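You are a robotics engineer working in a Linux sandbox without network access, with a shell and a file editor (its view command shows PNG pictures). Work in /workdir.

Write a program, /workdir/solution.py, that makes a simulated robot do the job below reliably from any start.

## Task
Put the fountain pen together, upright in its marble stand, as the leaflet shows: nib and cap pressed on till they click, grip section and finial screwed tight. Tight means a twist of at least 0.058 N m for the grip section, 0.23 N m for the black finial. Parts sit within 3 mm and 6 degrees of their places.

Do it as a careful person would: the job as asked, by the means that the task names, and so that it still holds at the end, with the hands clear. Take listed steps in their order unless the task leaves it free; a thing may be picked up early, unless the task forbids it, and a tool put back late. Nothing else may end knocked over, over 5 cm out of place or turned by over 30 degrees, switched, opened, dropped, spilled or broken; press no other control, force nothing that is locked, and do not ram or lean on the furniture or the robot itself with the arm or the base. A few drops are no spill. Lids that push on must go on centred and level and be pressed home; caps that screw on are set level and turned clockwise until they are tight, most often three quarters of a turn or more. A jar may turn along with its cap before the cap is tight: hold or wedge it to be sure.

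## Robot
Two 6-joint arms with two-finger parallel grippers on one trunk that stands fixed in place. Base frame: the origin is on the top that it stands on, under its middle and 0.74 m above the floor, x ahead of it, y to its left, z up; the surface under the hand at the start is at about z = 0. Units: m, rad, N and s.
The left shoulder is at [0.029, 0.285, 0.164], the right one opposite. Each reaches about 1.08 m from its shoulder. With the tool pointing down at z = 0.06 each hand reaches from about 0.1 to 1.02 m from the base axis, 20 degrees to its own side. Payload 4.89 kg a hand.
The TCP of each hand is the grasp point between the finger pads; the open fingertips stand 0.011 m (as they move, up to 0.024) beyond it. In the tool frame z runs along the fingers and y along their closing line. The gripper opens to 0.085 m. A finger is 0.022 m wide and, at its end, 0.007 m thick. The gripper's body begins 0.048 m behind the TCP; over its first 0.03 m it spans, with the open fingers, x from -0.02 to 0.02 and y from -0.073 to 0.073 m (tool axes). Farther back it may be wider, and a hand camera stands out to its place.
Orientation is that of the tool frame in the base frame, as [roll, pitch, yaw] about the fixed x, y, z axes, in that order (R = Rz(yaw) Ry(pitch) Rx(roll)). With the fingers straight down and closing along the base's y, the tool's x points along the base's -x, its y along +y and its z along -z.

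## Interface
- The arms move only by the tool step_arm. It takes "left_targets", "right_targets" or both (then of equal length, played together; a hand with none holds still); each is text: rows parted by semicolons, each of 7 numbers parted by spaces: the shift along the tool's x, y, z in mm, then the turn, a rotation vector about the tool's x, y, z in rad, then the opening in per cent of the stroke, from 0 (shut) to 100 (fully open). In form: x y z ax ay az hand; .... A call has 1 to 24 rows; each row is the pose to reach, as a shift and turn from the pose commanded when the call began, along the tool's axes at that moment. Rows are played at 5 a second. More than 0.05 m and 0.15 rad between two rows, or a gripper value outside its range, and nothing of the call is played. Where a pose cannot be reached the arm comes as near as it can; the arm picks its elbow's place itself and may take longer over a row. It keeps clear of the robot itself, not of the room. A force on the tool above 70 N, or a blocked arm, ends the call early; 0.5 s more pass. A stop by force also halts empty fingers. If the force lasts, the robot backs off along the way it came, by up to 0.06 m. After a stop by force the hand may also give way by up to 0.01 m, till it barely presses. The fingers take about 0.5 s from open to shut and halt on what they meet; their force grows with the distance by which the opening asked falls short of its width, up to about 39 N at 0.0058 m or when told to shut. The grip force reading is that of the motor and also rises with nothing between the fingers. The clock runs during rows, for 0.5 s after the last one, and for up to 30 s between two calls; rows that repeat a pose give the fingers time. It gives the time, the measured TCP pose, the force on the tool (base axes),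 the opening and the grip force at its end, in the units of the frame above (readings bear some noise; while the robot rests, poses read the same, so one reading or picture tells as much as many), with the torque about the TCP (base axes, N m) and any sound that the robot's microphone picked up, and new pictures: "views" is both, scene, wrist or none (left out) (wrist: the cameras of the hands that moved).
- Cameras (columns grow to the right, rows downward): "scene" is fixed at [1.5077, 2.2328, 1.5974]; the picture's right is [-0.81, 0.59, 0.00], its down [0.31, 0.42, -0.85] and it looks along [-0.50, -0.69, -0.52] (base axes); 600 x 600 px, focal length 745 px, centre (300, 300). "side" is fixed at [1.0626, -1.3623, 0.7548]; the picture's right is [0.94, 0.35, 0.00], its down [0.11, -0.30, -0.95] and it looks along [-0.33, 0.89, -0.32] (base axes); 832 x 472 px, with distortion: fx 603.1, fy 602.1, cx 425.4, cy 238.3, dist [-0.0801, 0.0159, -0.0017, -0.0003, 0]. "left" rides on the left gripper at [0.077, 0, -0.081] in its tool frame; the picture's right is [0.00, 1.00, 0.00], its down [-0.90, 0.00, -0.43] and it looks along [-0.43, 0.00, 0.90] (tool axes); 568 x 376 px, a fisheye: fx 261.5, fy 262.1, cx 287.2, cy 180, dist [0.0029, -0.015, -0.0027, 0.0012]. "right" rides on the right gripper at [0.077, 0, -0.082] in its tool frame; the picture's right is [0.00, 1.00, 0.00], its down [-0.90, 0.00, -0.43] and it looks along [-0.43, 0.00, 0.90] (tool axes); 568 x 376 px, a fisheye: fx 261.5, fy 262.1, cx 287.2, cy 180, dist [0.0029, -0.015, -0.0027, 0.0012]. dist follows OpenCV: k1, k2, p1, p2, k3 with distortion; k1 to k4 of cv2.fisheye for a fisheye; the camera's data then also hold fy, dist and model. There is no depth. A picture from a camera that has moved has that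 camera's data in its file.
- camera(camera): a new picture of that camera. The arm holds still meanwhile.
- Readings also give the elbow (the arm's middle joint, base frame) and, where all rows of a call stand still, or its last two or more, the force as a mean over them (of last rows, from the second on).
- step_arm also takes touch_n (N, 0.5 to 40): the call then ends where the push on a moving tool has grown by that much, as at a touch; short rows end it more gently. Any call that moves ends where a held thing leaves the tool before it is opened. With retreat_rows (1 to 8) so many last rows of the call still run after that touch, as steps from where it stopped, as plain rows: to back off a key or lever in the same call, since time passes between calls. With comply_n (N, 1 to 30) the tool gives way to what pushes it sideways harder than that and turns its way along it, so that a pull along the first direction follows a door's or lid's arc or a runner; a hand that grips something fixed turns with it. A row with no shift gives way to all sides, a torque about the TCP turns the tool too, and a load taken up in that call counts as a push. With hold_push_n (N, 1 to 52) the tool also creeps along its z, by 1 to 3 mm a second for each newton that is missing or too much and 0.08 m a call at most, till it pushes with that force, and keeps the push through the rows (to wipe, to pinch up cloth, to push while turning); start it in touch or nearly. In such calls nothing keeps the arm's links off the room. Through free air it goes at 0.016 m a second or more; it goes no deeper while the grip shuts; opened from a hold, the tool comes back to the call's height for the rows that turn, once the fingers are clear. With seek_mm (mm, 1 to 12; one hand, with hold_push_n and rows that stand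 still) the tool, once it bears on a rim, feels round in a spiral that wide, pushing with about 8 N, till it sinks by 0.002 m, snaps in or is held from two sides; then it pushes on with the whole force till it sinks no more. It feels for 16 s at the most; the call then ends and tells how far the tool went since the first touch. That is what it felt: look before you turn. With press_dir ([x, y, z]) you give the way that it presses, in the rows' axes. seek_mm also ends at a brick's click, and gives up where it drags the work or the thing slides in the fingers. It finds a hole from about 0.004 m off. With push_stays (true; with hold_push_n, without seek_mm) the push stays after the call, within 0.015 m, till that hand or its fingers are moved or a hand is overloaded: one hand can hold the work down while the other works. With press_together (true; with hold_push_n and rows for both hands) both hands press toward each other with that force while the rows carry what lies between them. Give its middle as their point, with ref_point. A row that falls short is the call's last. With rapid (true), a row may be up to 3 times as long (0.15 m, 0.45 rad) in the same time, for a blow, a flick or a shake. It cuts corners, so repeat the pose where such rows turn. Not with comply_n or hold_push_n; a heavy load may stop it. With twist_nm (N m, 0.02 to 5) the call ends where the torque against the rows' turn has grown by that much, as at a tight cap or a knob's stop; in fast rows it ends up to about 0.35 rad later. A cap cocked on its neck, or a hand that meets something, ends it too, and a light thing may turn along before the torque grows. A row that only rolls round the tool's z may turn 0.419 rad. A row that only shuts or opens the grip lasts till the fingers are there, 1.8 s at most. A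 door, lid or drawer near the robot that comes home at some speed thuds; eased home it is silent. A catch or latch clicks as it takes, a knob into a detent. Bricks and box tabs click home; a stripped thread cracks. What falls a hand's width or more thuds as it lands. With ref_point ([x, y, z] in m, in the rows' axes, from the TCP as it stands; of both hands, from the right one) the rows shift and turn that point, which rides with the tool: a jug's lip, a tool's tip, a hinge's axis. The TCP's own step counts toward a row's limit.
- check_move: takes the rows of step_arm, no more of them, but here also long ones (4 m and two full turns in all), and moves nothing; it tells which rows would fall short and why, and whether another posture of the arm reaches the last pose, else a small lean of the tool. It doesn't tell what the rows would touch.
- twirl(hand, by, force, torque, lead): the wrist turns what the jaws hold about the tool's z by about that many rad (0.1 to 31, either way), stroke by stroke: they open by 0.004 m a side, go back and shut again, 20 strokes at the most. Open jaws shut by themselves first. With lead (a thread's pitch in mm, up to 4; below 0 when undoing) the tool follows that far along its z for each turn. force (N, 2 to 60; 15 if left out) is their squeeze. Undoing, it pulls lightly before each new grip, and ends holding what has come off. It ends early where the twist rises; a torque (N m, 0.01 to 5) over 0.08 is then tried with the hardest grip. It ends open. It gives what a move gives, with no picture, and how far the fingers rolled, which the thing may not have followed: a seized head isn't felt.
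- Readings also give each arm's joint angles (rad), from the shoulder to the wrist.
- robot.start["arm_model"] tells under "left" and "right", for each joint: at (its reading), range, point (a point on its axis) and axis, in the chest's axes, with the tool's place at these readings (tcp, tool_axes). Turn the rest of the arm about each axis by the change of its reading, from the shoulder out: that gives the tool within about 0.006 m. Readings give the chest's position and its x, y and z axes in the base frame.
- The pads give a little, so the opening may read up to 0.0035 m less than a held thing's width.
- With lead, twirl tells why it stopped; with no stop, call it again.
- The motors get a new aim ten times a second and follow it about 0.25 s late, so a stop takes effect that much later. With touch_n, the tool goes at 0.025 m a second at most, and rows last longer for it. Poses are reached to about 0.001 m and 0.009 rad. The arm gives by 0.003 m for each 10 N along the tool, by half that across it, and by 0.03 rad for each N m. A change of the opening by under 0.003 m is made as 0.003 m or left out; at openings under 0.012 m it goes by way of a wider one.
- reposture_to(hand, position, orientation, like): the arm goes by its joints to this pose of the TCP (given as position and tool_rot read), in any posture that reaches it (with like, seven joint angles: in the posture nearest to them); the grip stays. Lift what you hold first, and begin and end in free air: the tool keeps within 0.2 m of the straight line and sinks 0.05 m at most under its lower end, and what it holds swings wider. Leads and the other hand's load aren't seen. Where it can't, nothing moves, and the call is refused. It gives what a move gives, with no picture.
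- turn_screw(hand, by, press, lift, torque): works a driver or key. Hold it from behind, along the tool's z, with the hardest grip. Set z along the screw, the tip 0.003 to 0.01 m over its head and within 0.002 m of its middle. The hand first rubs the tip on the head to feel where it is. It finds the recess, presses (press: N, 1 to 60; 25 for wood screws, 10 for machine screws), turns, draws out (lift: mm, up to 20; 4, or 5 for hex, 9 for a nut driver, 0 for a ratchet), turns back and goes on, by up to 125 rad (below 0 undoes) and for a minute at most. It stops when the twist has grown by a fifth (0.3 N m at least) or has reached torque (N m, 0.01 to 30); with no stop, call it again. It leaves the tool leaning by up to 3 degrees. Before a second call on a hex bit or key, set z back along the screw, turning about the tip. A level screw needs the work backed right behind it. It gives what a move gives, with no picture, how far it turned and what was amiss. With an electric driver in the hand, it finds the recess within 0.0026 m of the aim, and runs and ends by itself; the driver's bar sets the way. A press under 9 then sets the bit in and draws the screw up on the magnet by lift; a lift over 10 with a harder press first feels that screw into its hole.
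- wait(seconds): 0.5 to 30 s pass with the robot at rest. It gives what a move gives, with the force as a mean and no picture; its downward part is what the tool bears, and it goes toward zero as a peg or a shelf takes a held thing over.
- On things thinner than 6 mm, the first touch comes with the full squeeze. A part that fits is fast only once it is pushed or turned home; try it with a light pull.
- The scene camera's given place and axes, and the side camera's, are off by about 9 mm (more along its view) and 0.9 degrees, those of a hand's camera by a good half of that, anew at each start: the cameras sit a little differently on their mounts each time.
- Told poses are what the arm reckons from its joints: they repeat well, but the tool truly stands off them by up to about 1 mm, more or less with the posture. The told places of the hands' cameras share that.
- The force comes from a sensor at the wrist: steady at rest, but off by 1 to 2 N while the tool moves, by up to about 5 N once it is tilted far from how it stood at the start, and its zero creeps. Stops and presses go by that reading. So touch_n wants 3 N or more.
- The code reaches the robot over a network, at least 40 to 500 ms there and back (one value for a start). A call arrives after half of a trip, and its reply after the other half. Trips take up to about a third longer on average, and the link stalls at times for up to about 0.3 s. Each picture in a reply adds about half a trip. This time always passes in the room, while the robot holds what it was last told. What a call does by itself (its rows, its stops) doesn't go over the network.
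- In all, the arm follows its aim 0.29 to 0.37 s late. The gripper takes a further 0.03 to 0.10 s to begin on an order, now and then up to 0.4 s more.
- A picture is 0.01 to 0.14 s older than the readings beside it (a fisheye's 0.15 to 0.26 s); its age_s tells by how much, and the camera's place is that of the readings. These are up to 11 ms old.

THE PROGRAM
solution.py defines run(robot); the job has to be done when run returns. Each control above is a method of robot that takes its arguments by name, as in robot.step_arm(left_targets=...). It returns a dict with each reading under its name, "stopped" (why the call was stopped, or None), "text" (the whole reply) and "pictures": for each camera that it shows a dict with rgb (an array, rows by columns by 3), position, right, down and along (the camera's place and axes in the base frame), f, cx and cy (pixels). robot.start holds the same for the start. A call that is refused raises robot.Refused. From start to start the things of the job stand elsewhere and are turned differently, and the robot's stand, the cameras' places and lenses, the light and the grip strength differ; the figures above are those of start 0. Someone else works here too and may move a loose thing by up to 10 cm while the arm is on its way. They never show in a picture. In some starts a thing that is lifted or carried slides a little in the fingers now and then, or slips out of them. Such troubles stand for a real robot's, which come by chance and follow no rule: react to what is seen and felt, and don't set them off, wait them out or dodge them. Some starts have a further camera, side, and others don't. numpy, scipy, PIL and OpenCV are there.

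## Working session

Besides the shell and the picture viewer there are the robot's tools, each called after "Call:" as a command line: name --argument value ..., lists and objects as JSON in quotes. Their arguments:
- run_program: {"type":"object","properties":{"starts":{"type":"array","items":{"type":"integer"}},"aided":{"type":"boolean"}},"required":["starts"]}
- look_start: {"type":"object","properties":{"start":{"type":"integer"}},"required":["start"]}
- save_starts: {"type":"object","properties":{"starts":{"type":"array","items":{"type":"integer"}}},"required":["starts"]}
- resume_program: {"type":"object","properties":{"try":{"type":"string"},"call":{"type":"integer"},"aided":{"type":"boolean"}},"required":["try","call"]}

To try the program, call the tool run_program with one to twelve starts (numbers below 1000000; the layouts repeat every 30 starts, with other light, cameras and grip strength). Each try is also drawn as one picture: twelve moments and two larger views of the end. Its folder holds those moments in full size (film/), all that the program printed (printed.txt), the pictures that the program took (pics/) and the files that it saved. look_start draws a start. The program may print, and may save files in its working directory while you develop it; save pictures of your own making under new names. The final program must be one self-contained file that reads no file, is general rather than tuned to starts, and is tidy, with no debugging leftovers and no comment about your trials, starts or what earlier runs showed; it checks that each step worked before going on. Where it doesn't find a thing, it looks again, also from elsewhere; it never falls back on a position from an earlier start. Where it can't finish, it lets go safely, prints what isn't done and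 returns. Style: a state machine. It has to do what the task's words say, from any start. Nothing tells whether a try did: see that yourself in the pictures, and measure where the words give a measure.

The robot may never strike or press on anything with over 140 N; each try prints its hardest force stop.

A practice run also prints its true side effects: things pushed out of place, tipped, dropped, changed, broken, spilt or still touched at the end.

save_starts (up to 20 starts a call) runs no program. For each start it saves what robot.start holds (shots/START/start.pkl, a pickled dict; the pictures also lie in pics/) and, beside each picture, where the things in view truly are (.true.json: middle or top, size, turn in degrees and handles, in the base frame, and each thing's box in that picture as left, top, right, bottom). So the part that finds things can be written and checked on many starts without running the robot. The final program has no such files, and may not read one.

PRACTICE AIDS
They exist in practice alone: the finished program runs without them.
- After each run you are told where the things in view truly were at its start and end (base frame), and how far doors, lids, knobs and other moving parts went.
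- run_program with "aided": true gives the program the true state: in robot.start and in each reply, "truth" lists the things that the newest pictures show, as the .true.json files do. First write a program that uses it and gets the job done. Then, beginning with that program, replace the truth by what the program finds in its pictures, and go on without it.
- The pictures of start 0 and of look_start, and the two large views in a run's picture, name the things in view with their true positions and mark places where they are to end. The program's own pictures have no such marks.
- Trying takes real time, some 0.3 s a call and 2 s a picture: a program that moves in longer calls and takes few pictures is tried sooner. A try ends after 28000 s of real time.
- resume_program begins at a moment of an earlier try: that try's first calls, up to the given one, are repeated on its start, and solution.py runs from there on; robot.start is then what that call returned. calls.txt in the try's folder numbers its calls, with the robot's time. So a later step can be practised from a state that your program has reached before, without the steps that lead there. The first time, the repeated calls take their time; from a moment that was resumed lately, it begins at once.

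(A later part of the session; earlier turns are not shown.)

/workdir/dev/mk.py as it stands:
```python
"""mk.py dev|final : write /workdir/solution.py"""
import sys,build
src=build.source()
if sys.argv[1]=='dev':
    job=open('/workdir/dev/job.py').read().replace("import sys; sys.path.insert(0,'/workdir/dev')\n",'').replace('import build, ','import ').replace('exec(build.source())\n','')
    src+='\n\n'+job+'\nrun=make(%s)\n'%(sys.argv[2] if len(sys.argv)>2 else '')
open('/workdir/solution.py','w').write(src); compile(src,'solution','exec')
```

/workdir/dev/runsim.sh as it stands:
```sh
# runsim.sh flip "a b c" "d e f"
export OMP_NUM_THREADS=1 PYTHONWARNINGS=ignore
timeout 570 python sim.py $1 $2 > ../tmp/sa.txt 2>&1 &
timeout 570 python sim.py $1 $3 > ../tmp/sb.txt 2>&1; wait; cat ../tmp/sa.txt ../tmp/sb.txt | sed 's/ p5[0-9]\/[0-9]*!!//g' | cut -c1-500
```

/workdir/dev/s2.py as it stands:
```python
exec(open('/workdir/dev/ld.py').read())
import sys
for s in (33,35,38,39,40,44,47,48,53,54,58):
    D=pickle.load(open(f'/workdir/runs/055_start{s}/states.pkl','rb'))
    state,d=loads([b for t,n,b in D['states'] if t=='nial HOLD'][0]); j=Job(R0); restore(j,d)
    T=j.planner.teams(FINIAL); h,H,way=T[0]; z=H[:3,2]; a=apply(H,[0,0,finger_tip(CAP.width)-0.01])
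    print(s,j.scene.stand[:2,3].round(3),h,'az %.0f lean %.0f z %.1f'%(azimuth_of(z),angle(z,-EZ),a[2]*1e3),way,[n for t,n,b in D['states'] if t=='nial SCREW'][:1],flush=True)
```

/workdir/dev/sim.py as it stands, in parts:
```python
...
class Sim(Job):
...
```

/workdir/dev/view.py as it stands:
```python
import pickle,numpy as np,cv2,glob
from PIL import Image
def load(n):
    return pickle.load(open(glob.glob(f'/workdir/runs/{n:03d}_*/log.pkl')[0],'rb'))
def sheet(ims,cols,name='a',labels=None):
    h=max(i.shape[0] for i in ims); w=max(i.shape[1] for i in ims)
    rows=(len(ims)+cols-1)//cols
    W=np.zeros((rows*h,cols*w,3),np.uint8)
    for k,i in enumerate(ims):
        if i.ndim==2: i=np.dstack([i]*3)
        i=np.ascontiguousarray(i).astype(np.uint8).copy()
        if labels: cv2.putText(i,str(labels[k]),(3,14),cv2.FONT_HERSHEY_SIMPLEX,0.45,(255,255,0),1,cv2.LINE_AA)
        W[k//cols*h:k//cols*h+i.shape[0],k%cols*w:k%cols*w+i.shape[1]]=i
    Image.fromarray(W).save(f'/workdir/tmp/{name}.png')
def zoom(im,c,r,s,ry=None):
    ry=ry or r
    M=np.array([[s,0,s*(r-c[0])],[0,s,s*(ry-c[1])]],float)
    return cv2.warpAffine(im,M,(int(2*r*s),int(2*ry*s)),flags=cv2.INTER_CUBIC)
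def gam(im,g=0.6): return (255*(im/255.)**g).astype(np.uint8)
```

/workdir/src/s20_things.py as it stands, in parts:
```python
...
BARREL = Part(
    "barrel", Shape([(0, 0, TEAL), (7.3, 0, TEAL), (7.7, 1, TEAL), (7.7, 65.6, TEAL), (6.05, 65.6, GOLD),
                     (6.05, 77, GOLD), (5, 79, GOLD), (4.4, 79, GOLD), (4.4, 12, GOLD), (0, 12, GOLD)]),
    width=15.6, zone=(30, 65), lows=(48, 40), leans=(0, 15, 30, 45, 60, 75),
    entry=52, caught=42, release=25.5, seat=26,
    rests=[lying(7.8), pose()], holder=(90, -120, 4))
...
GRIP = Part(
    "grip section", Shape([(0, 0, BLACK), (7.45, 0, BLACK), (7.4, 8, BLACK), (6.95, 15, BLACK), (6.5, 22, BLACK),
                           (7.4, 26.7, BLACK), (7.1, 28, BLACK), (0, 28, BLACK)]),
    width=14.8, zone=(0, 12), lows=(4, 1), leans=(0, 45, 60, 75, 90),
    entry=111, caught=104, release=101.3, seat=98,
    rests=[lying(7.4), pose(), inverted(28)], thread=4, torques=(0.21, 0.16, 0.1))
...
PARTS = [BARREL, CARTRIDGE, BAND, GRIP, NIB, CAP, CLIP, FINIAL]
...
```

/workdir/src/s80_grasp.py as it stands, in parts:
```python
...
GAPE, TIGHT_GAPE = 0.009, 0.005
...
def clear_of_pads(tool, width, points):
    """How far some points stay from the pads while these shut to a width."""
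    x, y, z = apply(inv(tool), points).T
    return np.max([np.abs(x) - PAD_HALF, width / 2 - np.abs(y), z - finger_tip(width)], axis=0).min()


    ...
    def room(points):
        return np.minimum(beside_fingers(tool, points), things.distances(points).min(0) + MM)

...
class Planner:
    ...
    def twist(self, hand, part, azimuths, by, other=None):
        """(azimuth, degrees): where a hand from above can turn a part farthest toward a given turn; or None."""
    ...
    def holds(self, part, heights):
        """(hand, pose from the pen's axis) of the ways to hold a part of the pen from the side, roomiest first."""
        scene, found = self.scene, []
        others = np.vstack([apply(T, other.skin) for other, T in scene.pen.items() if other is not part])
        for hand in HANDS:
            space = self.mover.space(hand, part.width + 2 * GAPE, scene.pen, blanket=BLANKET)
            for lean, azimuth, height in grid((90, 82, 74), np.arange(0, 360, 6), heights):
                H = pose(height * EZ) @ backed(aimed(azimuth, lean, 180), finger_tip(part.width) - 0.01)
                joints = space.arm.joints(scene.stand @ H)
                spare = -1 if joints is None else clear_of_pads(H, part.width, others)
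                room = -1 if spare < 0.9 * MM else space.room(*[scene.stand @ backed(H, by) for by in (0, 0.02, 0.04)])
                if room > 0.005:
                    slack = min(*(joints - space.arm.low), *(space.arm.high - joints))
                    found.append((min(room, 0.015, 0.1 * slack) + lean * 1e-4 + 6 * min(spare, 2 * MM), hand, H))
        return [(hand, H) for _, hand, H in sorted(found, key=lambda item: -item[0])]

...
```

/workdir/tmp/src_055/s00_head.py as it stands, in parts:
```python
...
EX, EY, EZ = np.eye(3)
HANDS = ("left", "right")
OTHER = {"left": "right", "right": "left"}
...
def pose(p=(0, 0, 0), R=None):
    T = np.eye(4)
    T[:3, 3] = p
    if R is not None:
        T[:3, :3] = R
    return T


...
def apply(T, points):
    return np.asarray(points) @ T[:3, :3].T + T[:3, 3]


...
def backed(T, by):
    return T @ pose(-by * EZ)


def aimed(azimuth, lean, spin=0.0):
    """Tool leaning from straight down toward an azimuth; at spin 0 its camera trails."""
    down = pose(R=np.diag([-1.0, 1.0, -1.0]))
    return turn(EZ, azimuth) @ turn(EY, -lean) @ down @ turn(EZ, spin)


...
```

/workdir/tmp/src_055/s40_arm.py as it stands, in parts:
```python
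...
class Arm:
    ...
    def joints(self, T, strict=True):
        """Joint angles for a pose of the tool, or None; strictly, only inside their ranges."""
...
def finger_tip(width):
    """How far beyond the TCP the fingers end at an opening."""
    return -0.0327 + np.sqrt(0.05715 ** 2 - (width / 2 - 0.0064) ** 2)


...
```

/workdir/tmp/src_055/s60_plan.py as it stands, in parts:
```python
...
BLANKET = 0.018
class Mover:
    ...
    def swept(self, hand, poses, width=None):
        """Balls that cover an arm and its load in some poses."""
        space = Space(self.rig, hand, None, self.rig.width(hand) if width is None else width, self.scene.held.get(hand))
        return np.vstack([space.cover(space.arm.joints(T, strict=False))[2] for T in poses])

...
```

```bash
cd /workdir; cat src/s40_arm.py src/s50_rig.py src/s75_pen.py
```

```text
# ---------------------------------------------------------------------------
# The arms: joints, and room to move in
# ---------------------------------------------------------------------------

class Arm:
    """Joint model of an arm in its usual posture: elbow up, wrist not flipped."""

    UPPER, FORE, SHOULDER, ASIDE, WRIST, TOOL = 0.425, 0.392, 0.138, 0.134, 0.1, 0.242

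    def __init__(self, start, hand):
        model = start["arm_model"][hand]
        self.mirror = np.array([1.0, -SIDE[hand], 1.0])
        self.base = (np.array(model["point"][0]) + start["chest position"]) * self.mirror
        self.low, self.high = np.delete(np.array(model["range"]), 2, axis=0).T + [[0.06], [-0.06]]
        self.low[2], self.low[4], self.high[4] = 0.3, 0.3, np.pi - 0.3

    def forward(self, q):
        """The tool's pose, and the line through the middles of the links."""
        out, side = heading(np.degrees(q[0])), heading(np.degrees(q[0]) + 90)
        elbow = self.base + self.UPPER * (np.sin(q[1]) * out + np.cos(q[1]) * EZ)
        wrist = elbow + self.FORE * (np.sin(q[1] + q[2]) * out + np.cos(q[1] + q[2]) * EZ)
        dip = q[1] + q[2] - q[3]
        link = np.cos(dip) * out - np.sin(dip) * EZ
        centre = wrist + self.ASIDE * side + self.WRIST * link
        z = np.cos(q[4]) * side - np.sin(q[4]) * (np.sin(dip) * out + np.cos(dip) * EZ)
        x = -np.cos(q[5]) * link - np.sin(q[5]) * np.cross(z, link)
        chain = np.array([self.base + self.SHOULDER * side, elbow + self.SHOULDER * side, elbow, wrist,
                          wrist + self.ASIDE * side, wrist + self.ASIDE * side - 0.02 * link, centre,
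                          centre - 0.02 * z, centre + 0.13 * z])
        return pose((centre + self.TOOL * z) * self.mirror, axes(z * self.mirror, x * self.mirror)), chain * self.mirror

    def ahead(self, q):
        """How far the wrist is out from the base's axis; near it, the arm would have to swing round."""
        return self.UPPER * np.sin(q[1]) + self.FORE * np.sin(q[1] + q[2]) + self.WRIST * np.cos(q[1] + q[2] - q[3])

    def joints(self, T, strict=True):
        """Joint angles for a pose of the tool, or None; strictly, only inside their ranges."""
        x, z = T[:3, 0] * self.mirror, T[:3, 2] * self.mirror
        centre = T[:3, 3] * self.mirror - self.TOOL * z - self.base
        radius = np.hypot(*centre[:2])
        if radius < self.ASIDE + 0.05:
            return None
        pan = np.arctan2(centre[1], centre[0]) - np.arcsin(self.ASIDE / radius)
        out, side = heading(np.degrees(pan)), heading(np.degrees(pan) + 90)
        dip = np.arctan2(-z @ out, -z[2])
        link = np.cos(dip) * out - np.sin(dip) * EZ
        wrist = centre - self.WRIST * link
        ahead, up = wrist @ out, wrist[2]
        cosine = (ahead ** 2 + up ** 2 - self.UPPER ** 2 - self.FORE ** 2) / (2 * self.UPPER * self.FORE)
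        if abs(cosine) > 1:
            return None
        elbow = np.arccos(cosine)
        lift = np.arctan2(ahead, up) - np.arctan2(self.FORE * np.sin(elbow), self.UPPER + self.FORE * cosine)
        q = np.array([pan, lift, elbow, (lift + elbow - dip + 1.33) % (2 * np.pi) - 1.33,
                      np.arccos(np.clip(z @ side, -1, 1)), np.arctan2(-x @ np.cross(z, link), -x @ link)])
        return q if not strict or ((q > self.low) & (q < self.high)).all() else None


LINKS = [(0.054, 22), (0.064, 4), (0.046, 12), (0.048, 5), (0.048, 1), (0.046, 4), (0.046, 1), (0.046, 6)]
LONG_LINKS, FOREARM = slice(0, 43), slice(30, 43)


def link_balls(chain):
    """Balls (x, y, z, radius) that cover an arm down to its gripper, its shoulder's cap and its elbow's berth."""
    inward = chain[1] - chain[2]
    return np.vstack([np.r_[chain[0] + 0.15 * inward, 0.06], np.r_[chain[1] + 0.2 * inward, 0.09]]
                     + [np.c_[a + np.outer(np.arange(n + 1) / n, b - a), np.full(n + 1, radius)]
                        for a, b, (radius, n) in zip(chain, chain[1:], LINKS)])


def finger_tip(width):
    """How far beyond the TCP the fingers end at an opening."""
    return -0.0327 + np.sqrt(0.05715 ** 2 - (width / 2 - 0.0064) ** 2)


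def hand_balls(width):
    """Balls that cover a gripper at an opening, in the tool's frame; its pads are bare points."""
    w, tip = width / 2 / MM, finger_tip(width) / MM
    knuckle = np.array([w + 29, tip - 46])
    elbow = np.array([63 + 0.05 * w, -58 - 0.52 * w])
    finger = [(x, w + y, tip - z, 0) for x in (-11, -5.5, 0, 5.5, 11) for y in (0, 7.5) for z in (0, 5, 11, 18, 27, 37)]
    finger += [(x, w + 10, tip - z, 4.5) for x in (-4, 4) for z in (9, 16, 23, 30)]
    finger += [(x, w + y, tip - 45, 8) for x in (-12, 0, 12) for y in (10, 24)]
    finger += [(x, *(knuckle + t * (elbow - knuckle)), 8) for x in (-10, 10) for t in (0.25, 0.5, 0.75, 1)]
    finger += [(x, (w + 10) * (1 - t) + 14 * t, (tip - 45) * (1 - t) - 70 * t, 9) for x in (-12, 12) for t in (0.33, 0.66)]
    finger += [(0, 22, -70, 24), (0, 45, -72, 16)]
    body = [(0, 0, -100, 40), (-48, 0, -92, 21), (-48, 0, -112, 21), (52, 0, -104, 10), (66, 0, -98, 10), (83, 0, -92, 22)]
    finger = np.array(finger)
    return np.vstack([finger, finger * [1, -1, 1, 1], body]) * MM


@functools.lru_cache(maxsize=64)
def hand_shape(width):
    """A gripper as the cameras see it: only the inner faces of its pads give edges."""
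    w, tip = width / 2 / MM + 0.08, finger_tip(width) / MM
    finger = [(-10.3, 10.3, w, w + 1.3, tip - 37.5, tip, PAD), (-10.31, 10.31, w + 1.3, w + 7.5, tip - 37.5, tip + 0.01, DIM),
              (-9, 9, w + 6, w + 17, tip - 42, tip - 2, DIM), (-22, 22, w - 1, w + 39, tip - 55, tip - 39, DIM),
              (-20, 20, 0, 75, -90, tip - 50, DIM)]
    mirrored = [(x0, x1, -y0, -y1, *rest) for x0, x1, y0, y1, *rest in finger]
    return Shape(boxes=finger + mirrored + [(-42, 42, -42, 42, -290, -50, DIM), (-70, 100, -20, 20, -125, -95, DIM)])


def placed(T, balls):
    return np.c_[apply(T, balls[:, :3]), balls[:, 3]]


class Solids:
    """Boxes (pose, half sizes) and drums (pose, radius, half height), each with a margin to keep."""

    def __init__(self, boxes=(), drums=()):
        self.boxes, self.drums = list(boxes), list(drums)
        items = self.boxes + [(T, (r, r, half), margin) for T, r, half, margin in drums]
        frames = np.array([inv(T) for T, _, _ in items])
        self.R, self.p = frames[:, :3, :3], frames[:, :3, 3:]
        self.half = np.array([half for _, half, _ in items])[..., None]
        self.margin = np.array([margin for _, _, margin in items])[:, None]

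    @classmethod
    def of(cls, bodies, boxes=()):
        """The solids that cover some (shape, pose) bodies, along with further boxes."""
        return cls([*boxes, *[(T @ pose(middle), half, 0.0) for shape, T in bodies for middle, half in shape.boxes()]],
                   [(T @ pose(z * EZ), r, half, 0.0) for shape, T in bodies for z, r, half in shape.drums()])

    def distances(self, points):
        """From each solid, less its margin, to each point."""
        d = np.abs(self.R @ points.T + self.p)
        drums = d[len(self.boxes):]
        drums[:, 0] = np.sqrt(drums[:, 0] ** 2 + drums[:, 1] ** 2)
        drums[:, 1] = -1.0
        d -= self.half
        return np.sqrt((np.maximum(d, 0) ** 2).sum(1)) + np.minimum(d.max(1), 0) - self.margin

    def room(self, balls):
        return (self.distances(balls[:, :3]) - balls[:, 3]).min()

    def near(self, point, reach):
        close = self.distances(point[None])[:, 0] < reach
        return Solids(itertools.compress(self.boxes, close), list(itertools.compress(self.drums, close[len(self.boxes):])))


def room_between(a, b):
    """The least distance between two sets of balls."""
    square = (a[:, :3] ** 2).sum(1)[:, None] + (b[:, :3] ** 2).sum(1) - 2 * a[:, :3] @ b[:, :3].T
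    return (np.sqrt(np.maximum(square, 0)) - a[:, 3:] - b[:, 3]).min()


# ---------------------------------------------------------------------------
# The robot: readings, rows and pictures
# ---------------------------------------------------------------------------

STROKE = 0.085
SHORT = "the arm fell short"
MOUNT = pose([0.077, 0, -0.081], axes([-0.4307, 0, 0.9025], EY))


class Trouble(Exception):
    """A step did not work."""


class Moved(Trouble):
    """The board or the stand is not where it was."""


class Rig:
    def __init__(self, robot):
        self.robot = robot
        self.read = dict(robot.start)
        self.arms = {hand: Arm(robot.start, hand) for hand in HANDS}
        self.offset = {hand: np.zeros(3) for hand in HANDS}
        self.mount = {hand: MOUNT for hand in HANDS}
        self.grey = {hand: None for hand in HANDS}
        self.opening = {hand: min(self.width(hand), STROKE) for hand in HANDS}
        self.heard = None       # the last sound of a click fit: "snap" as it goes home, "pop" as it comes apart

    def call(self, name, **arguments):
        try:
            reply = getattr(self.robot, name)(**arguments)
        except self.robot.Refused as refusal:
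            raise Trouble(f"{name} was refused: {refusal}") from None
        self.read.update(reply)
        self.heard = [self.heard, *re.findall("snap|pop", str(reply.get("heard")))][-1]
        return reply

    def tool(self, hand):
        R = Rotation.from_euler("xyz", self.read[hand + "_tool_rot"]).as_matrix()
        return pose(self.offset[hand] + self.read[hand + "_position"], R)

    def width(self, hand):
        return self.read[hand + "_grip_width"]

    def force(self, hand):
        return np.array(self.read[hand + "_contact_force"])

    def torque(self, hand):
        return np.array(self.read[hand + "_wrist_torque"])

    def rows(self, hand, steps, openings=None, **options):
        """Play rows, each a pose in the tool's present frame; the jaws stay as they are, or take an opening in each.

        Like the other moves, it gives why it was stopped, or None."""
        openings = openings or [self.opening[hand]] * len(steps)
        self.opening[hand] = openings[-1]
        text = ";".join("%.2f %.2f %.2f %.4f %.4f %.4f %.1f" % (*T[:3, 3] / MM, *rotvec(T), 100 * min(opening / STROKE, 1))
                        for T, opening in zip(steps, openings))
        goal = self.tool(hand) @ steps[-1]
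        stopped = self.call("step_arm", **{hand + "_targets": text}, **options)["stopped"]
        miss = inv(goal) @ self.tool(hand)
        far = np.linalg.norm(miss[:3, 3]) > 0.015 or np.linalg.norm(rotvec(miss)) > 0.15
        return stopped or (SHORT if far else None)

    def play(self, hand, poses, **options):
        """Follow poses, one to a row."""
        for first in range(0, len(poses), 22):
            here = inv(self.tool(hand))
            if stopped := self.rows(hand, [here @ T for T in poses[first:first + 22]], **options):
                return stopped
        return None

    def slide(self, hand, goal, step=0.012, **options):
        """Go straight to a pose, by rows of a given length."""
        here = self.tool(hand)
        way = inv(here) @ goal
        count = int(max(np.linalg.norm(way[:3, 3]) / step, np.linalg.norm(rotvec(way)) / 0.1)) + 1
        return self.play(hand, [blend(here, goal, (i + 1) / count) for i in range(count)], **options)

    def shift(self, hand, by, step=0.012, **options):
        """Move by a vector from the commanded pose, so that a settled aim is kept."""
        count = int(np.linalg.norm(by) / step) + 1
        for first in range(0, count, 24):
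            way = self.tool(hand)[:3, :3].T @ by / count
            if stopped := self.rows(hand, [pose(way * (i + 1)) for i in range(min(24, count - first))], **options):
                return stopped
        return None

    def settle(self, hand, goal, point, back=EZ):
        """Bring a point of the tool into line with where a goal has it.  Small steps only take along
        with a larger one, so the tool bobs back and forth on that line meanwhile."""
        for attempt in range(12):
            self.slide(hand, shifted(goal, 0.002 * (attempt % 2) * back))
            miss = apply(self.tool(hand), point) - apply(goal, point)
            if np.linalg.norm(np.cross(miss, back)) < 0.00025 + 0.00004 * attempt:
                break

    def jaws(self, hand, opening):
        return self.rows(hand, [pose()] * 2, [opening] * 2)

    def mend_posture(self, hand, refuge):
        """If an arm has left its usual posture, take it to a pose in that posture."""
        arm = self.arms[hand]
        usual = arm.joints(self.tool(hand), strict=False)
        if usual is None or np.abs(usual - np.delete(self.read[hand + "_joint angles"], 2)).max() > 0.3:
            self.call("reposture_to", hand=hand, position=refuge[:3, 3].tolist(),
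                      orientation=Rotation.from_matrix(refuge[:3, :3]).as_euler("xyz").tolist(),
                      like=np.insert(arm.joints(refuge), 2, 0).tolist())

    def look(self, hand, mat_points):
        picture = self.call("camera", camera=hand)["pictures"][hand]
        view = View(picture, hand, {h: self.tool(h) for h in HANDS}, {h: self.width(h) for h in HANDS})
        view.T = view.tools[hand] @ self.mount[hand]
        self.grey[hand] = view.balance(mat_points, self.grey[hand])
        return view


class PenFit(Fit):
    """Fits the pen in its stand, and what a hand holds over it, to pictures taken at one moment.

    The given hand's told pose counts as exact, so stand, axis and hold are as that hand has to take
    them.  pen holds the parts' poses from the axis.  unsure is a part on the pen whose height,
    lean and turn are to be found out; guess is its pose, or the held part's, to start from."""

    def __init__(self, rig, scene, views, hand, unsure, guess, spans):
        self.scene, self.tool, self.views = scene, rig.tool(hand), views
        self.load, self.first_hold = scene.held.get(hand, (None, None))
        self.first_pen = dict(scene.pen)
        if unsure is None:
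            self.first_hold = guess
        else:
            self.first_pen[unsure] = guess
        sigmas = [[0.0012] * 3 + [0.002, 0.002, 0.005], [0.0003] * 2 + [0.0001, 0.012, 0.012, 1e-6]]
        sigmas.append([0.003, 0.0003, 0.003, 0.015, 0.06, 0.015] if self.load else [1e-6] * 6)
        for part in scene.pen:
            play = 0.0004 if part in (CARTRIDGE, BAND, CLIP) else 0.0001
            sigmas.append([0.001, 0.001, 0.004, 0.04, 0.04, 0.3 if part.front else 1e-6] if part is unsure
                          else [play, play, 0.0002, 1e-6, 1e-6, 0.05 if part.front else 1e-6])
        sigmas += [[0.0003] * 3 + [0.002] * 3 if view.hand == hand else [0.0012] * 3 + [0.003] * 3 for view in views]
        self.rest = [(SHEET, scene.board)] + scene.pegs() + scene.lying_about()
        super().__init__(views, self.arrange, np.ravel(sigmas), spans)
        self.arrange(self.x)

    def arrange(self, x):
        x = x.reshape(-1, 6)
        self.stand = self.scene.stand @ nudge(x[0])
        self.axis = self.stand @ about(SOCKET.middle, x[1])
        self.pen = {part: T @ nudge(six) for (part, T), six in zip(self.first_pen.items(), x[3:])}
        fitted = [(part.shape, self.axis @ T) for part, T in self.pen.items()]
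        if self.load:
            self.hold = about(apply(self.first_hold, self.load.zone.mean() * EZ), x[2]) @ self.first_hold
            fitted.append((self.load.shape, self.tool @ self.hold))
        fitted += [(shape, self.stand @ T) for shape, T in STAND]
        return [(view.T @ nudge(six), fitted, self.rest + view.hands()) for view, six in zip(self.views, x[3 + len(self.pen):])]

    def level_stand(self):
        """The stand's pose, kept flat on the mat."""
        return self.scene.stand @ nudge(self.x[:6] * [1, 1, 0, 0, 0, 1])

    def support_of(self, part):
        share, count = self.support([*self.pen, self.load].index(part))
        return min(share, count / 20), count

    def mouth_is_filled(self):
        """Whether the barrel's mouth is pale with the cartridge's neck, whose edges hardly show against the mat."""
        points = apply(self.axis, grid((-MM, 0, MM), (-MM, 0, MM), [BARREL.seat + BARREL.length + 0.5 * MM]))
        pale = []
        for view, (camera, _, _) in zip(self.views, self.arrange(self.x)):
            rays, pixels = points - camera[:3, 3], view.pixel(apply(inv(camera), points))
            free = view.shows(pixels) & np.isinf(trace(view.hands(), camera[:3, 3], unit(rays))[0])
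            if free.all() and angle(rays[0], -EZ) < 65 and np.linalg.norm(rays[0]) < 0.3:
                pale.append(np.median(view.sample(pixels[None])[0], axis=0).min() > 0.28)
        return bool(pale) and all(pale)

    def stand_missing(self):
        """Whether the stand should show well in the pictures, and doesn't."""
        own = self.owner >= len(self.pen) + bool(self.load)
        return own.sum() > 100 and self.agrees[own].mean() < 0.2
```

```bash
cd /workdir/dev; cat ld.py; cat > t9.py <<'EOF'
exec(open('/workdir/dev/sim.py').read().split("if __name__")[0])
for n in (0,2,8):
    s=Sim(n,0); sc=s.scene
    for p in PARTS[:4]: sc.pen[p]=pose(p.seat*EZ); del sc.loose[p]; sc.untouched.discard(p)
    part=BARREL
    others=np.vstack([apply(T,o.skin) for o,T in sc.pen.items() if o is not part])
    print(n,sc.stand[:3,3])
    for hand in HANDS:
        space=s.mover.space(hand,part.width+2*GAPE,sc.pen,blanket=BLANKET)
        for lean in (90,82,78,74):
            out=[]
            for az in range(0,360,12):
                H=pose(0.073*EZ)@backed(aimed(az,lean,180),finger_tip(part.width)-0.01)
                q=space.arm.joints(sc.stand@H)
                if q is None: continue
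                out.append('%d:%.0f/%.0f'%(az,1e3*clear_of_pads(H,part.width,others),1e3*space.room(*[sc.stand@backed(H,by) for by in (0,.02,.04)])))
            print(' ',hand,lean,' '.join(out))
EOF
PYTHONWARNINGS=ignore python t9.py
```

```text
"""offline loader for Job runs"""
exec(open('/workdir/dev/job.py').read())
from view import sheet,zoom,gam
from PIL import Image
def unpack(d):
    v=View.__new__(View); v.__dict__.update(d); v.tools=dict(v.tools); v.rgb=v.rgb.astype(np.float32); v.develop(v.grey); return v
def raw(run): return [d for f in sorted(glob.glob(sorted(glob.glob(f'/workdir/runs/{run}*'),key=len)[0]+'/views*.pkl')) for d in pickle.load(open(f,'rb'))]
def views(run,*ns): return [unpack(d) for d in raw(run) if d['n'] in ns]
st0=pickle.load(open('/workdir/shots/0/start.pkl','rb'))
class R0: start=st0
def job_at(v):
    j=Job(R0); restore(j,loads(v.snap))
    for h in HANDS:
        T=v.tools[h]; j.rig.read[h+'_position']=T[:3,3]-j.rig.offset[h]; j.rig.read[h+'_tool_rot']=Rotation.from_matrix(T[:3,:3]).as_euler('xyz'); j.rig.read[h+'_grip_width']=v.widths[h]
    return j
def draw(v,fitted,rest=(),c=None,r=None,s=2,span=2,g=0.8,ry=None,cam=None):
    kept=v.T; v.T=v.T if cam is None else cam
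    if c is None: c=v.size/2; r=c[0]; ry=c[1]
    elif len(c)==3: c=v.project(np.array(c))
    ry=ry or r; im=gam(zoom(v.rgb.astype(np.uint8),c,r,s,ry),g)
    if len(fitted):
      o,loc,pix,n,i,ou=expected_edges(v,list(fitted)+list(rest),len(fitted))
      if len(o):
        f,cl=seek_edges(v,pix,n,i,ou,span)
        for p,q,k in zip(pix,pix+f[:,None]*n,cl):
            P=(p-c+[r,ry])*s; Q=(q-c+[r,ry])*s
            cv2.circle(im,tuple((P*16).astype(int)),10,(255,0,0) if k>0 else (255,0,255),-1,cv2.LINE_AA,4)
            if k>0: cv2.line(im,tuple((P*16).astype(int)),tuple((Q*16).astype(int)),(0,255,0),1,cv2.LINE_AA,4)
    v.T=kept; return im
def tru(v,part): return next((t for t in v.truth or [] if t['name']==NAMES[part.name]),None)
0 [0.505 0.    0.009]
  left 90 60:4/-48 72:4/-50 84:4/-1000 180:4/-1000 192:4/-39 204:4/-23 216:4/-14 228:4/-14 240:4/-14
  left 82 0:4/-55 12:4/-52 60:4/-48 72:4/-34 84:4/-70 96:4/-1000 180:4/-1000 192:4/-36 204:4/-21 216:4/-9 228:4/1 240:4/1 288:4/-71 300:4/-75
  left 78 0:4/-52 12:4/-51 60:4/-49 72:4/-31 84:4/-41 96:4/-1000 168:4/-1000 180:4/-1000 192:4/-35 204:4/-20 216:4/-6 228:4/9 240:4/9 252:4/9 288:4/-47 300:4/-54
  left 74 0:4/-49 12:4/-49 24:4/-49 48:4/-42 60:4/-47 72:4/-28 84:4/-22 96:4/-1000 108:4/-1000 168:4/-1000 180:4/-1000 192:4/-33 204:4/-17 216:4/-2 228:4/10 240:4/10 252:4/10 276:4/-14 288:4/-23 300:4/-33 312:4/-49 348:4/-50
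  right 90 120:4/-19 132:4/-21 144:4/-14 156:4/-23 168:4/-39 180:4/-1000 276:4/-1000 288:4/-50 300:4/-48
  right 82 0:4/-55 60:4/-75 72:4/-71 120:4/-1 132:4/-2 144:4/-10 156:4/-22 168:4/-36 180:4/-1000 264:4/-1000 276:4/-70 288:4/-34 300:4/-48 348:4/-52
  right 78 0:4/-52 60:4/-54 72:4/-47 108:4/9 120:4/7 132:4/7 144:4/-6 156:4/-20 168:4/-35 180:4/-1000 192:4/-1000 264:4/-1000 276:4/-41 288:4/-31 300:4/-49 348:4/-51
  right 74 0:4/-49 12:4/-50 48:4/-49 60:4/-33 72:4/-22 84:4/-1000 108:4/10 120:4/10 132:4/10 144:4/-2 156:4/-17 168:4/-34 180:4/-47 192:4/-1000 252:4/-1000 264:4/-1000 276:4/-22 288:4/-28 300:4/-47 312:4/-42 336:4/-49 348:4/-49
2 [0.455 0.    0.009]
  left 90 60:4/-41 72:4/-37 84:4/-56 96:4/-1000 108:4/-1000 168:4/-1000 180:4/-39 192:4/-26 204:4/-14 216:4/-14 228:4/-14 240:4/-14
  left 82 0:4/-55 12:4/-50 48:4/-59 60:4/-40 72:4/-28 84:4/-34 96:4/-57 108:4/-1000 120:4/-1000 132:4/-1000 144:4/-1000 156:4/-1000 168:4/-1000 180:4/-35 192:4/-23 204:4/-12 216:4/-5 228:4/1 240:4/1 288:4/-72 300:4/-1000
  left 78 0:4/-51 12:4/-51 48:4/-53 60:4/-42 72:4/-25 84:4/-19 96:4/-52 108:4/-1000 120:4/-1000 132:4/-1000 144:4/-1000 156:4/-1000 168:4/-51 180:4/-33 192:4/-22 204:4/-12 216:4/-4 228:4/4 240:4/9 288:4/-48 300:4/-54 348:4/-51
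  left 74 0:4/-49 12:4/-51 24:4/-1000 48:4/-47 60:4/-42 72:4/-22 84:4/-13 96:4/-44 108:4/-55 120:4/-1000 132:4/-1000 144:4/-1000 156:4/-1000 168:4/-48 180:4/-32 192:4/-21 204:4/-11 216:4/-2 228:4/6 240:4/10 252:4/10 276:4/-14 288:4/-24 300:4/-33 348:4/-50
  right 90 120:4/-19 132:4/-21 144:4/-14 156:4/-14 168:4/-26 180:4/-39 192:4/-1000 252:4/-1000 264:4/-1000 276:4/-56 288:4/-37 300:4/-41
  right 82 0:4/-55 60:4/-1000 72:4/-71 120:4/-1 132:4/-2 144:4/-5 156:4/-12 168:4/-23 180:4/-35 192:4/-1000 204:4/-1000 216:4/-1000 228:4/-1000 240:4/-1000 252:4/-1000 264:4/-57 276:4/-33 288:4/-28 300:4/-40 312:4/-59 348:4/-50
  right 78 0:4/-51 12:4/-51 60:4/-54 72:4/-48 120:4/7 132:4/4 144:4/-4 156:4/-12 168:4/-22 180:4/-33 192:4/-51 204:4/-1000 216:4/-1000 228:4/-1000 240:4/-1000 252:4/-1000 264:4/-52 276:4/-19 288:4/-25 300:4/-42 312:4/-53 348:4/-51
  right 74 0:4/-49 12:4/-50 60:4/-33 72:4/-24 84:4/7 108:4/10 120:4/10 132:4/6 144:4/-2 156:4/-11 168:4/-21 180:4/-32 192:4/-48 204:4/-1000 216:4/-1000 228:4/-1000 240:4/-1000 252:4/-55 264:4/-44 276:4/-14 288:4/-22 300:4/-42 312:4/-47 336:4/-1000 348:4/-51
8 [0.505 0.1   0.009]
  left 90 60:4/-48 72:4/-37 84:4/-31 96:4/-47 108:4/-56 120:4/-1000 132:4/-1000 144:4/-1000 156:4/-1000 168:4/-1000 180:4/-56 192:4/-50 204:4/-57 216:4/-52 228:4/-57 240:4/-50 252:4/-44
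  left 82 12:4/-54 24:4/-1000 60:4/-58 72:4/-36 84:4/-23 96:4/-16 108:4/-53 120:4/-54 132:4/-1000 144:4/-1000 156:4/-1000 168:4/-57 180:4/-58 192:4/-52 204:4/-56 216:4/-51 228:4/-47 240:4/-36 252:4/-29 300:4/-70
  left 78 0:4/-51 12:4/-52 24:4/-49 60:4/-53 72:4/-40 84:4/-21 96:4/-12 108:4/-36 120:4/-57 132:4/-56 144:4/-1000 156:4/-56 168:4/-54 180:4/-58 192:4/-52 204:4/-55 216:4/-47 228:4/-40 240:4/-29 252:4/-22 264:4/-13 300:4/-57 312:4/-1000
  left 74 0:4/-50 12:4/-51 24:4/-52 36:4/-1000 60:4/-48 72:4/-40 84:4/-19 96:4/-7 108:4/-22 120:4/-51 132:4/-58 144:4/-58 156:4/-55 168:4/-51 180:4/-57 192:4/-52 204:4/-51 216:4/-40 228:4/-32 240:4/-22 252:4/-14 264:4/-6 288:4/-1000 300:4/-52 312:4/-53
  right 90 132:4/-21 144:4/-14 156:4/-1000 300:4/-1000
  right 82 0:4/-54 72:4/-74 84:4/-70 132:4/-2 144:4/1 156:4/1 300:4/-47 312:4/-59 348:4/-50
  right 78 0:4/-50 12:4/-50 72:4/-53 84:4/-45 120:4/7 132:4/7 144:4/9 156:4/9 168:4/-1000 288:4/-1000 300:4/-42 312:4/-53 348:4/-51
  right 74 0:4/-51 12:4/-50 60:4/-36 72:4/-32 84:4/-20 96:4/-1000 120:4/10 132:4/10 144:4/10 156:4/10 168:4/-1000 288:4/-1000 300:4/-40 312:4/-48 336:4/-1000 348:4/-50
```

```bash
cd /workdir/dev; cat > t9.py <<'EOF'
exec(open('/workdir/dev/sim.py').read().split("if __name__")[0])
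for n in (0,2,8):
    s=Sim(n,0); sc=s.scene
    for p in PARTS[:4]: sc.pen[p]=pose(p.seat*EZ); del sc.loose[p]; sc.untouched.discard(p)
    for part,base,hs in ((GRIP,BARREL,[0.073,0.069]),):
      for hand in HANDS:
        space=s.mover.space(hand,base.width+2*GAPE,sc.pen,blanket=BLANKET)
        for h in hs:
          for lean in (82,80,78,76,74):
            out=[]
            for az in range(0,360,6):
                H=pose(h*EZ)@backed(aimed(az,lean,180),finger_tip(base.width)-0.01)
                if space.arm.joints(sc.stand@H) is None: continue
                room=space.room(*[sc.stand@backed(H,by) for by in (0,.02,.04)])
                if room>0.003:
                    other=s.mover.swept(hand,[sc.stand@H],base.width+GAPE)
                    way=s.planner.twist(OTHER[hand],part,np.arange(0,360,10),-160,other)
                    out.append('%d:%.0f/%s'%(az,1e3*room,way and int(way[1])))
            print(n,hand,h,lean,' '.join(out))
EOF
PYTHONWARNINGS=ignore python t9.py; python s2.py 055 2>&1 | tail -14
```

```text
0 left 0.073 82 
0 left 0.073 80 228:5/-110 234:5/-110 240:5/-120 246:5/-110
0 left 0.073 78 228:9/-100 234:9/-110 240:9/-100 246:9/-110 252:9/-100
0 left 0.073 76 222:4/-40 228:10/-40 234:10/-40 240:10/-40 246:10/-40 252:10/-40
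0 left 0.073 74 222:6/-10 228:10/-10 234:10/-10 240:10/-10 246:10/-10 252:10/-10 258:9/-10
0 left 0.069 82 
0 left 0.069 80 
0 left 0.069 78 228:5/-110 234:5/-110 240:5/-100 246:5/-110 252:5/-110
0 left 0.069 76 222:4/-100 228:7/-100 234:7/-100 240:7/-100 246:7/-100 252:7/-100
0 left 0.069 74 222:5/-30 228:7/-30 234:7/-30 240:7/-30 246:7/-30 252:7/-30 258:7/-30
0 right 0.073 82 
0 right 0.073 80 114:4/-110 120:3/-120
0 right 0.073 78 108:9/-100 114:8/-110 120:7/-100 126:6/-110 132:7/-100
0 right 0.073 76 108:10/-40 114:10/-40 120:10/-40 126:10/-40 132:10/-40 138:4/-40
0 right 0.073 74 102:10/-10 108:10/-10 114:10/-10 120:10/-10 126:10/-10 132:10/-10 138:6/-10
0 right 0.069 82 
0 right 0.069 80 
0 right 0.069 78 108:5/-110 114:4/-110 120:4/-100
0 right 0.069 76 108:7/-100 114:7/-100 120:7/-100 126:7/-100 132:7/-100 138:4/-100
0 right 0.069 74 102:7/-30 108:7/-30 114:7/-30 120:7/-30 126:7/-30 132:7/-30 138:5/-30
2 left 0.073 82 
2 left 0.073 80 228:3/-110 234:5/-110 240:5/-120 246:5/-110
2 left 0.073 78 228:4/-100 234:8/-110 240:9/-100 246:9/-110
2 left 0.073 76 228:5/-40 234:9/-40 240:10/-40 246:10/-40 252:10/-40
2 left 0.073 74 228:6/-10 234:10/-10 240:10/-10 246:10/-10 252:10/-10
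2 left 0.069 82 
2 left 0.069 80 
2 left 0.069 78 228:4/-110 234:5/-110 240:5/-100 246:5/-110
2 left 0.069 76 228:5/-100 234:7/-100 240:7/-100 246:7/-100 252:7/-100
2 left 0.069 74 228:6/-30 234:7/-30 240:7/-30 246:7/-30 252:7/-30
2 right 0.073 82 
2 right 0.073 80 114:5/-110 120:3/-120
2 right 0.073 78 114:9/-110 120:7/-100 126:6/-110 132:4/-100
2 right 0.073 76 108:10/-40 114:10/-40 120:10/-40 126:9/-40 132:5/-40
2 right 0.073 74 84:7/-10 108:10/-10 114:10/-10 120:10/-10 126:10/-10 132:6/-10
2 right 0.069 82 
2 right 0.069 80 
2 right 0.069 78 114:5/-110 120:4/-100
2 right 0.069 76 108:7/-100 114:7/-100 120:7/-100 126:7/-100 132:5/-100
2 right 0.069 74 108:7/-30 114:7/-30 120:7/-30 126:7/-30 132:6/-30
8 left 0.073 82 
8 left 0.073 80 
8 left 0.073 78 
8 left 0.073 76 
8 left 0.073 74 
8 left 0.069 82 
8 left 0.069 80 
8 left 0.069 78 
8 left 0.069 76 
8 left 0.069 74 
8 right 0.073 82 
8 right 0.073 80 120:3/-120 138:5/-110 144:5/-110 150:5/-120 156:5/-110
8 right 0.073 78 120:7/-100 126:6/-110 132:7/-100 138:9/-100 144:9/-110 150:9/-100 156:9/-110 162:9/-100
8 right 0.073 76 120:10/-40 126:10/-40 132:10/-40 138:10/-40 144:10/-40 150:10/-40 156:10/-40 162:10/-40
8 right 0.073 74 114:10/-10 120:10/-10 126:10/-10 132:10/-10 138:10/-10 144:10/-10 150:10/-10 156:10/-10 162:10/-10
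8 right 0.069 82 
8 right 0.069 80 
8 right 0.069 78 120:4/-100 138:5/-110 144:5/-110 150:5/-100 156:5/-110 162:5/-110
8 right 0.069 76 120:7/-100 126:7/-100 132:7/-100 138:7/-100 144:7/-100 150:7/-100 156:7/-100 162:7/-100
8 right 0.069 74 114:7/-30 120:7/-30 126:7/-30 132:7/-30 138:7/-30 144:7/-30 150:7/-30 156:7/-30 162:7/-30
33 [ 0.455 -0.05 ] left az -162 lean 90 z 116.0 (np.int64(30), np.int64(-160)) [473]
35 [ 0.455 -0.1  ] left az -162 lean 90 z 116.0 (np.int64(20), np.int64(-160)) [480]
38 [0.504 0.1  ] right az 156 lean 82 z 116.0 (np.int64(340), np.int64(-160)) [479]
39 [0.504 0.   ] right az 120 lean 90 z 110.0 (np.int64(330), np.int64(-160)) []
40 [0.455 0.049] right az 156 lean 90 z 116.0 (np.int64(330), np.int64(-160)) [432]
44 [ 0.455 -0.001] left az -120 lean 90 z 110.0 (np.int64(30), np.int64(-160)) [440]
47 [ 0.455 -0.1  ] left az -162 lean 90 z 116.0 (np.int64(20), np.int64(-160)) [483]
48 [0.505 0.   ] right az 120 lean 90 z 110.0 (np.int64(330), np.int64(-160)) []
53 [ 0.455 -0.001] left az -120 lean 90 z 110.0 (np.int64(30), np.int64(-160)) [468]
54 [ 0.505 -0.   ] right az 120 lean 90 z 110.0 (np.int64(330), np.int64(-160)) []
58 [ 0.455 -0.05 ] left az -162 lean 90 z 116.0 (np.int64(30), np.int64(-160)) [551]
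```

```bash
cd /workdir/dev; sed -i 's/grid((90, 82, 74), np.arange(0, 360, 6), heights)/grid((90, 82, 78), np.arange(0, 360, 6), heights)/' ../src/s80_grasp.py; nproc; bash runsim.sh 0 "0 1 2 3 4 5 6 7" "8 9 10 11 12 13 14"
```

```text
2
0 |rrel R0 a16/78 |idge R0 a11/78 |band R0 a13/96 |tion R90 a11/101 H-126/78/73 |nib R45 a25/75 p25/65 |cap L45 a11/84 p11/99 |clip R70 a11/89 f10/125 |nial L0 a11/97 r10/111 H119/90/110 s10/112 rows 3242 36s
1 |rrel L0 a16/78 |idge R0 a11/75 |band R0 a11/101 |tion L90 a11/85 H-156/78/73 |nib L90 a11/85 |cap L75 a11/95 p11/49 |clip R45 a11/106 f10/120 |nial L0 a11/94 r19/101 H-156/82/116 s10/119 rows 3379 24s
2 |rrel R0 a16/78 |idge R0 a11/78 |band R0 a13/96 |tion L45 a11/101 H-126/78/73 |nib L45 a11/89 p11/76 |cap L45 a11/88 |clip L45 a11/106 f10/125 |nial L0 a11/63 r10/111 H-120/90/110 s10/112 rows 3207 30s
3 |rrel L0 a20/72 |idge R0 a11/75 |band R0 a11/101 |tion L90 a11/85 H-144/78/73 |nib L90 a11/95 |cap L45 a11/67 |clip L45 a20/107 f19/103 |nial L0 a11/81 r9/81 H-162/90/116 s10/119 rows 3340 75s
4 |rrel R0 a16/78 |idge R0 a11/84 |band R0 a11/88 |tion R90 a11/85 H144/78/73 |nib R90 a11/79 |cap L~ R75 a11/95 p11/49 |clip R70 a11/109 f9/101 |nial L0 a11/93 r10/118 H156/78/116 s10/119 rows 3583 33s
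5 |rrel R0 a16/78 |idge R15 a11/88 |band R0 a11/101 |tion L75 a11/80 H-144/78/73 |nib L45 a11/104 |cap L75 a11/81 |clip L70 a16/119 f23/77 |nial L0 a20/94 r19/101 H-162/90/116 s10/121 rows 3460 67s
6 |rrel R0 a16/78 |idge R0 a11/84 |band R0 a11/88 |tion R90 a11/85 H144/78/73 |nib L~ R90 a11/79 |cap R90 a11/86 |clip R70 a11/109 f9/101 |nial L0 a11/55 r10/118 H156/78/116 s10/119 rows 3667 32s
7 |rrel L0 a16/78 |idge R0 a20/72 |band R0 a20/62 |tion R90 a11/88 H144/78/73 |nib R~ R90 a11/89 |cap R45 a11/82 |clip R70 a16/122 f23/91 |nial L0 a11/56 r10/120 H162/90/116 s10/121 rows 3535 83s
8 |rrel L0 a16/78 |idge R0 a11/84 |band R0 a11/88 |tion R90 a11/94 H144/78/73 |nib R90 a11/83 |cap L75 a11/94 p11/80 |clip R45 a11/111 f19/116 |nial L0 a11/97 r10/120 H156/82/116 s10/121 rows 3406 27s
9 |rrel R0 a16/78 |idge R0 a11/78 |band R0 a13/96 |tion L45 a11/101 H-126/78/73 |nib L45 a11/89 p11/76 |cap L45 a11/84 p11/99 |clip R45 a11/122 f10/114 |nial L0 a11/100 r10/111 H119/90/110 s10/112 rows 3109 24s
10 |rrel R0 a20/72 |idge R0 a11/63 |band R0 a25/90 |tion R90 a11/95 H144/78/73 |nib R90 a11/93 |cap R60 a11/81 p11/49 |clip R45 a11/121 f23/92 |nial L0 a11/98 r10/118 H162/90/116 s10/119 rows 3404 55s
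11 |rrel R0 a16/78 |idge R15 a11/88 |band R0 a11/101 |tion L90 a11/94 H-144/78/73 |nib L90 a11/91 |cap L45 a11/82 |clip R~ L90 a13/98 f23/90 |nial L0 a20/52 r19/101 H-162/90/116 s10/121 rows 3746 97s
12 |rrel L0 a16/78 |idge R0 a20/72 |band R0 a20/62 |tion R90 a11/88 H144/78/73 |nib R~ R90 a11/89 |cap R60 a13/81 |clip R90 a11/100 f23/77 |nial R~ L0 a11/88 r10/122 H162/90/116 s10/121 rows 4012 80s
13 |rrel L0 a16/78 |idge R0 a11/84 |band R0 a11/88 |tion R90 a11/94 H144/78/73 |nib L~ R90 a11/83 |cap R75 a11/79 p11/82 |clip R70 a11/109 f19/101 |nial R~ L0 a11/100 r10/120 H156/82/116 s10/121 rows 3905 42s
14 |rrel R0 a16/78 |idge R0 a11/78 |band R0 a13/96 |tion L45 a11/101 H-126/78/73 |nib L45 a11/89 p11/76 |cap R45 a11/88 |clip L45 a11/106 f10/125 |nial R0 a11/88 r10/111 H-120/90/110 s10/112 rows 3245 34s
```

```bash
cd /workdir/dev; python mk.py dev; cp -r ../src ../tmp/src_056; wc -l ../solution.py; (export OMP_NUM_THREADS=1 PYTHONWARNINGS=ignore; nohup python sim.py 0 15 16 17 18 19 20 21 22 23 24 25 26 27 28 29 > ../tmp/sc.txt 2>&1 &)
```

```text
2508 ../solution.py
```

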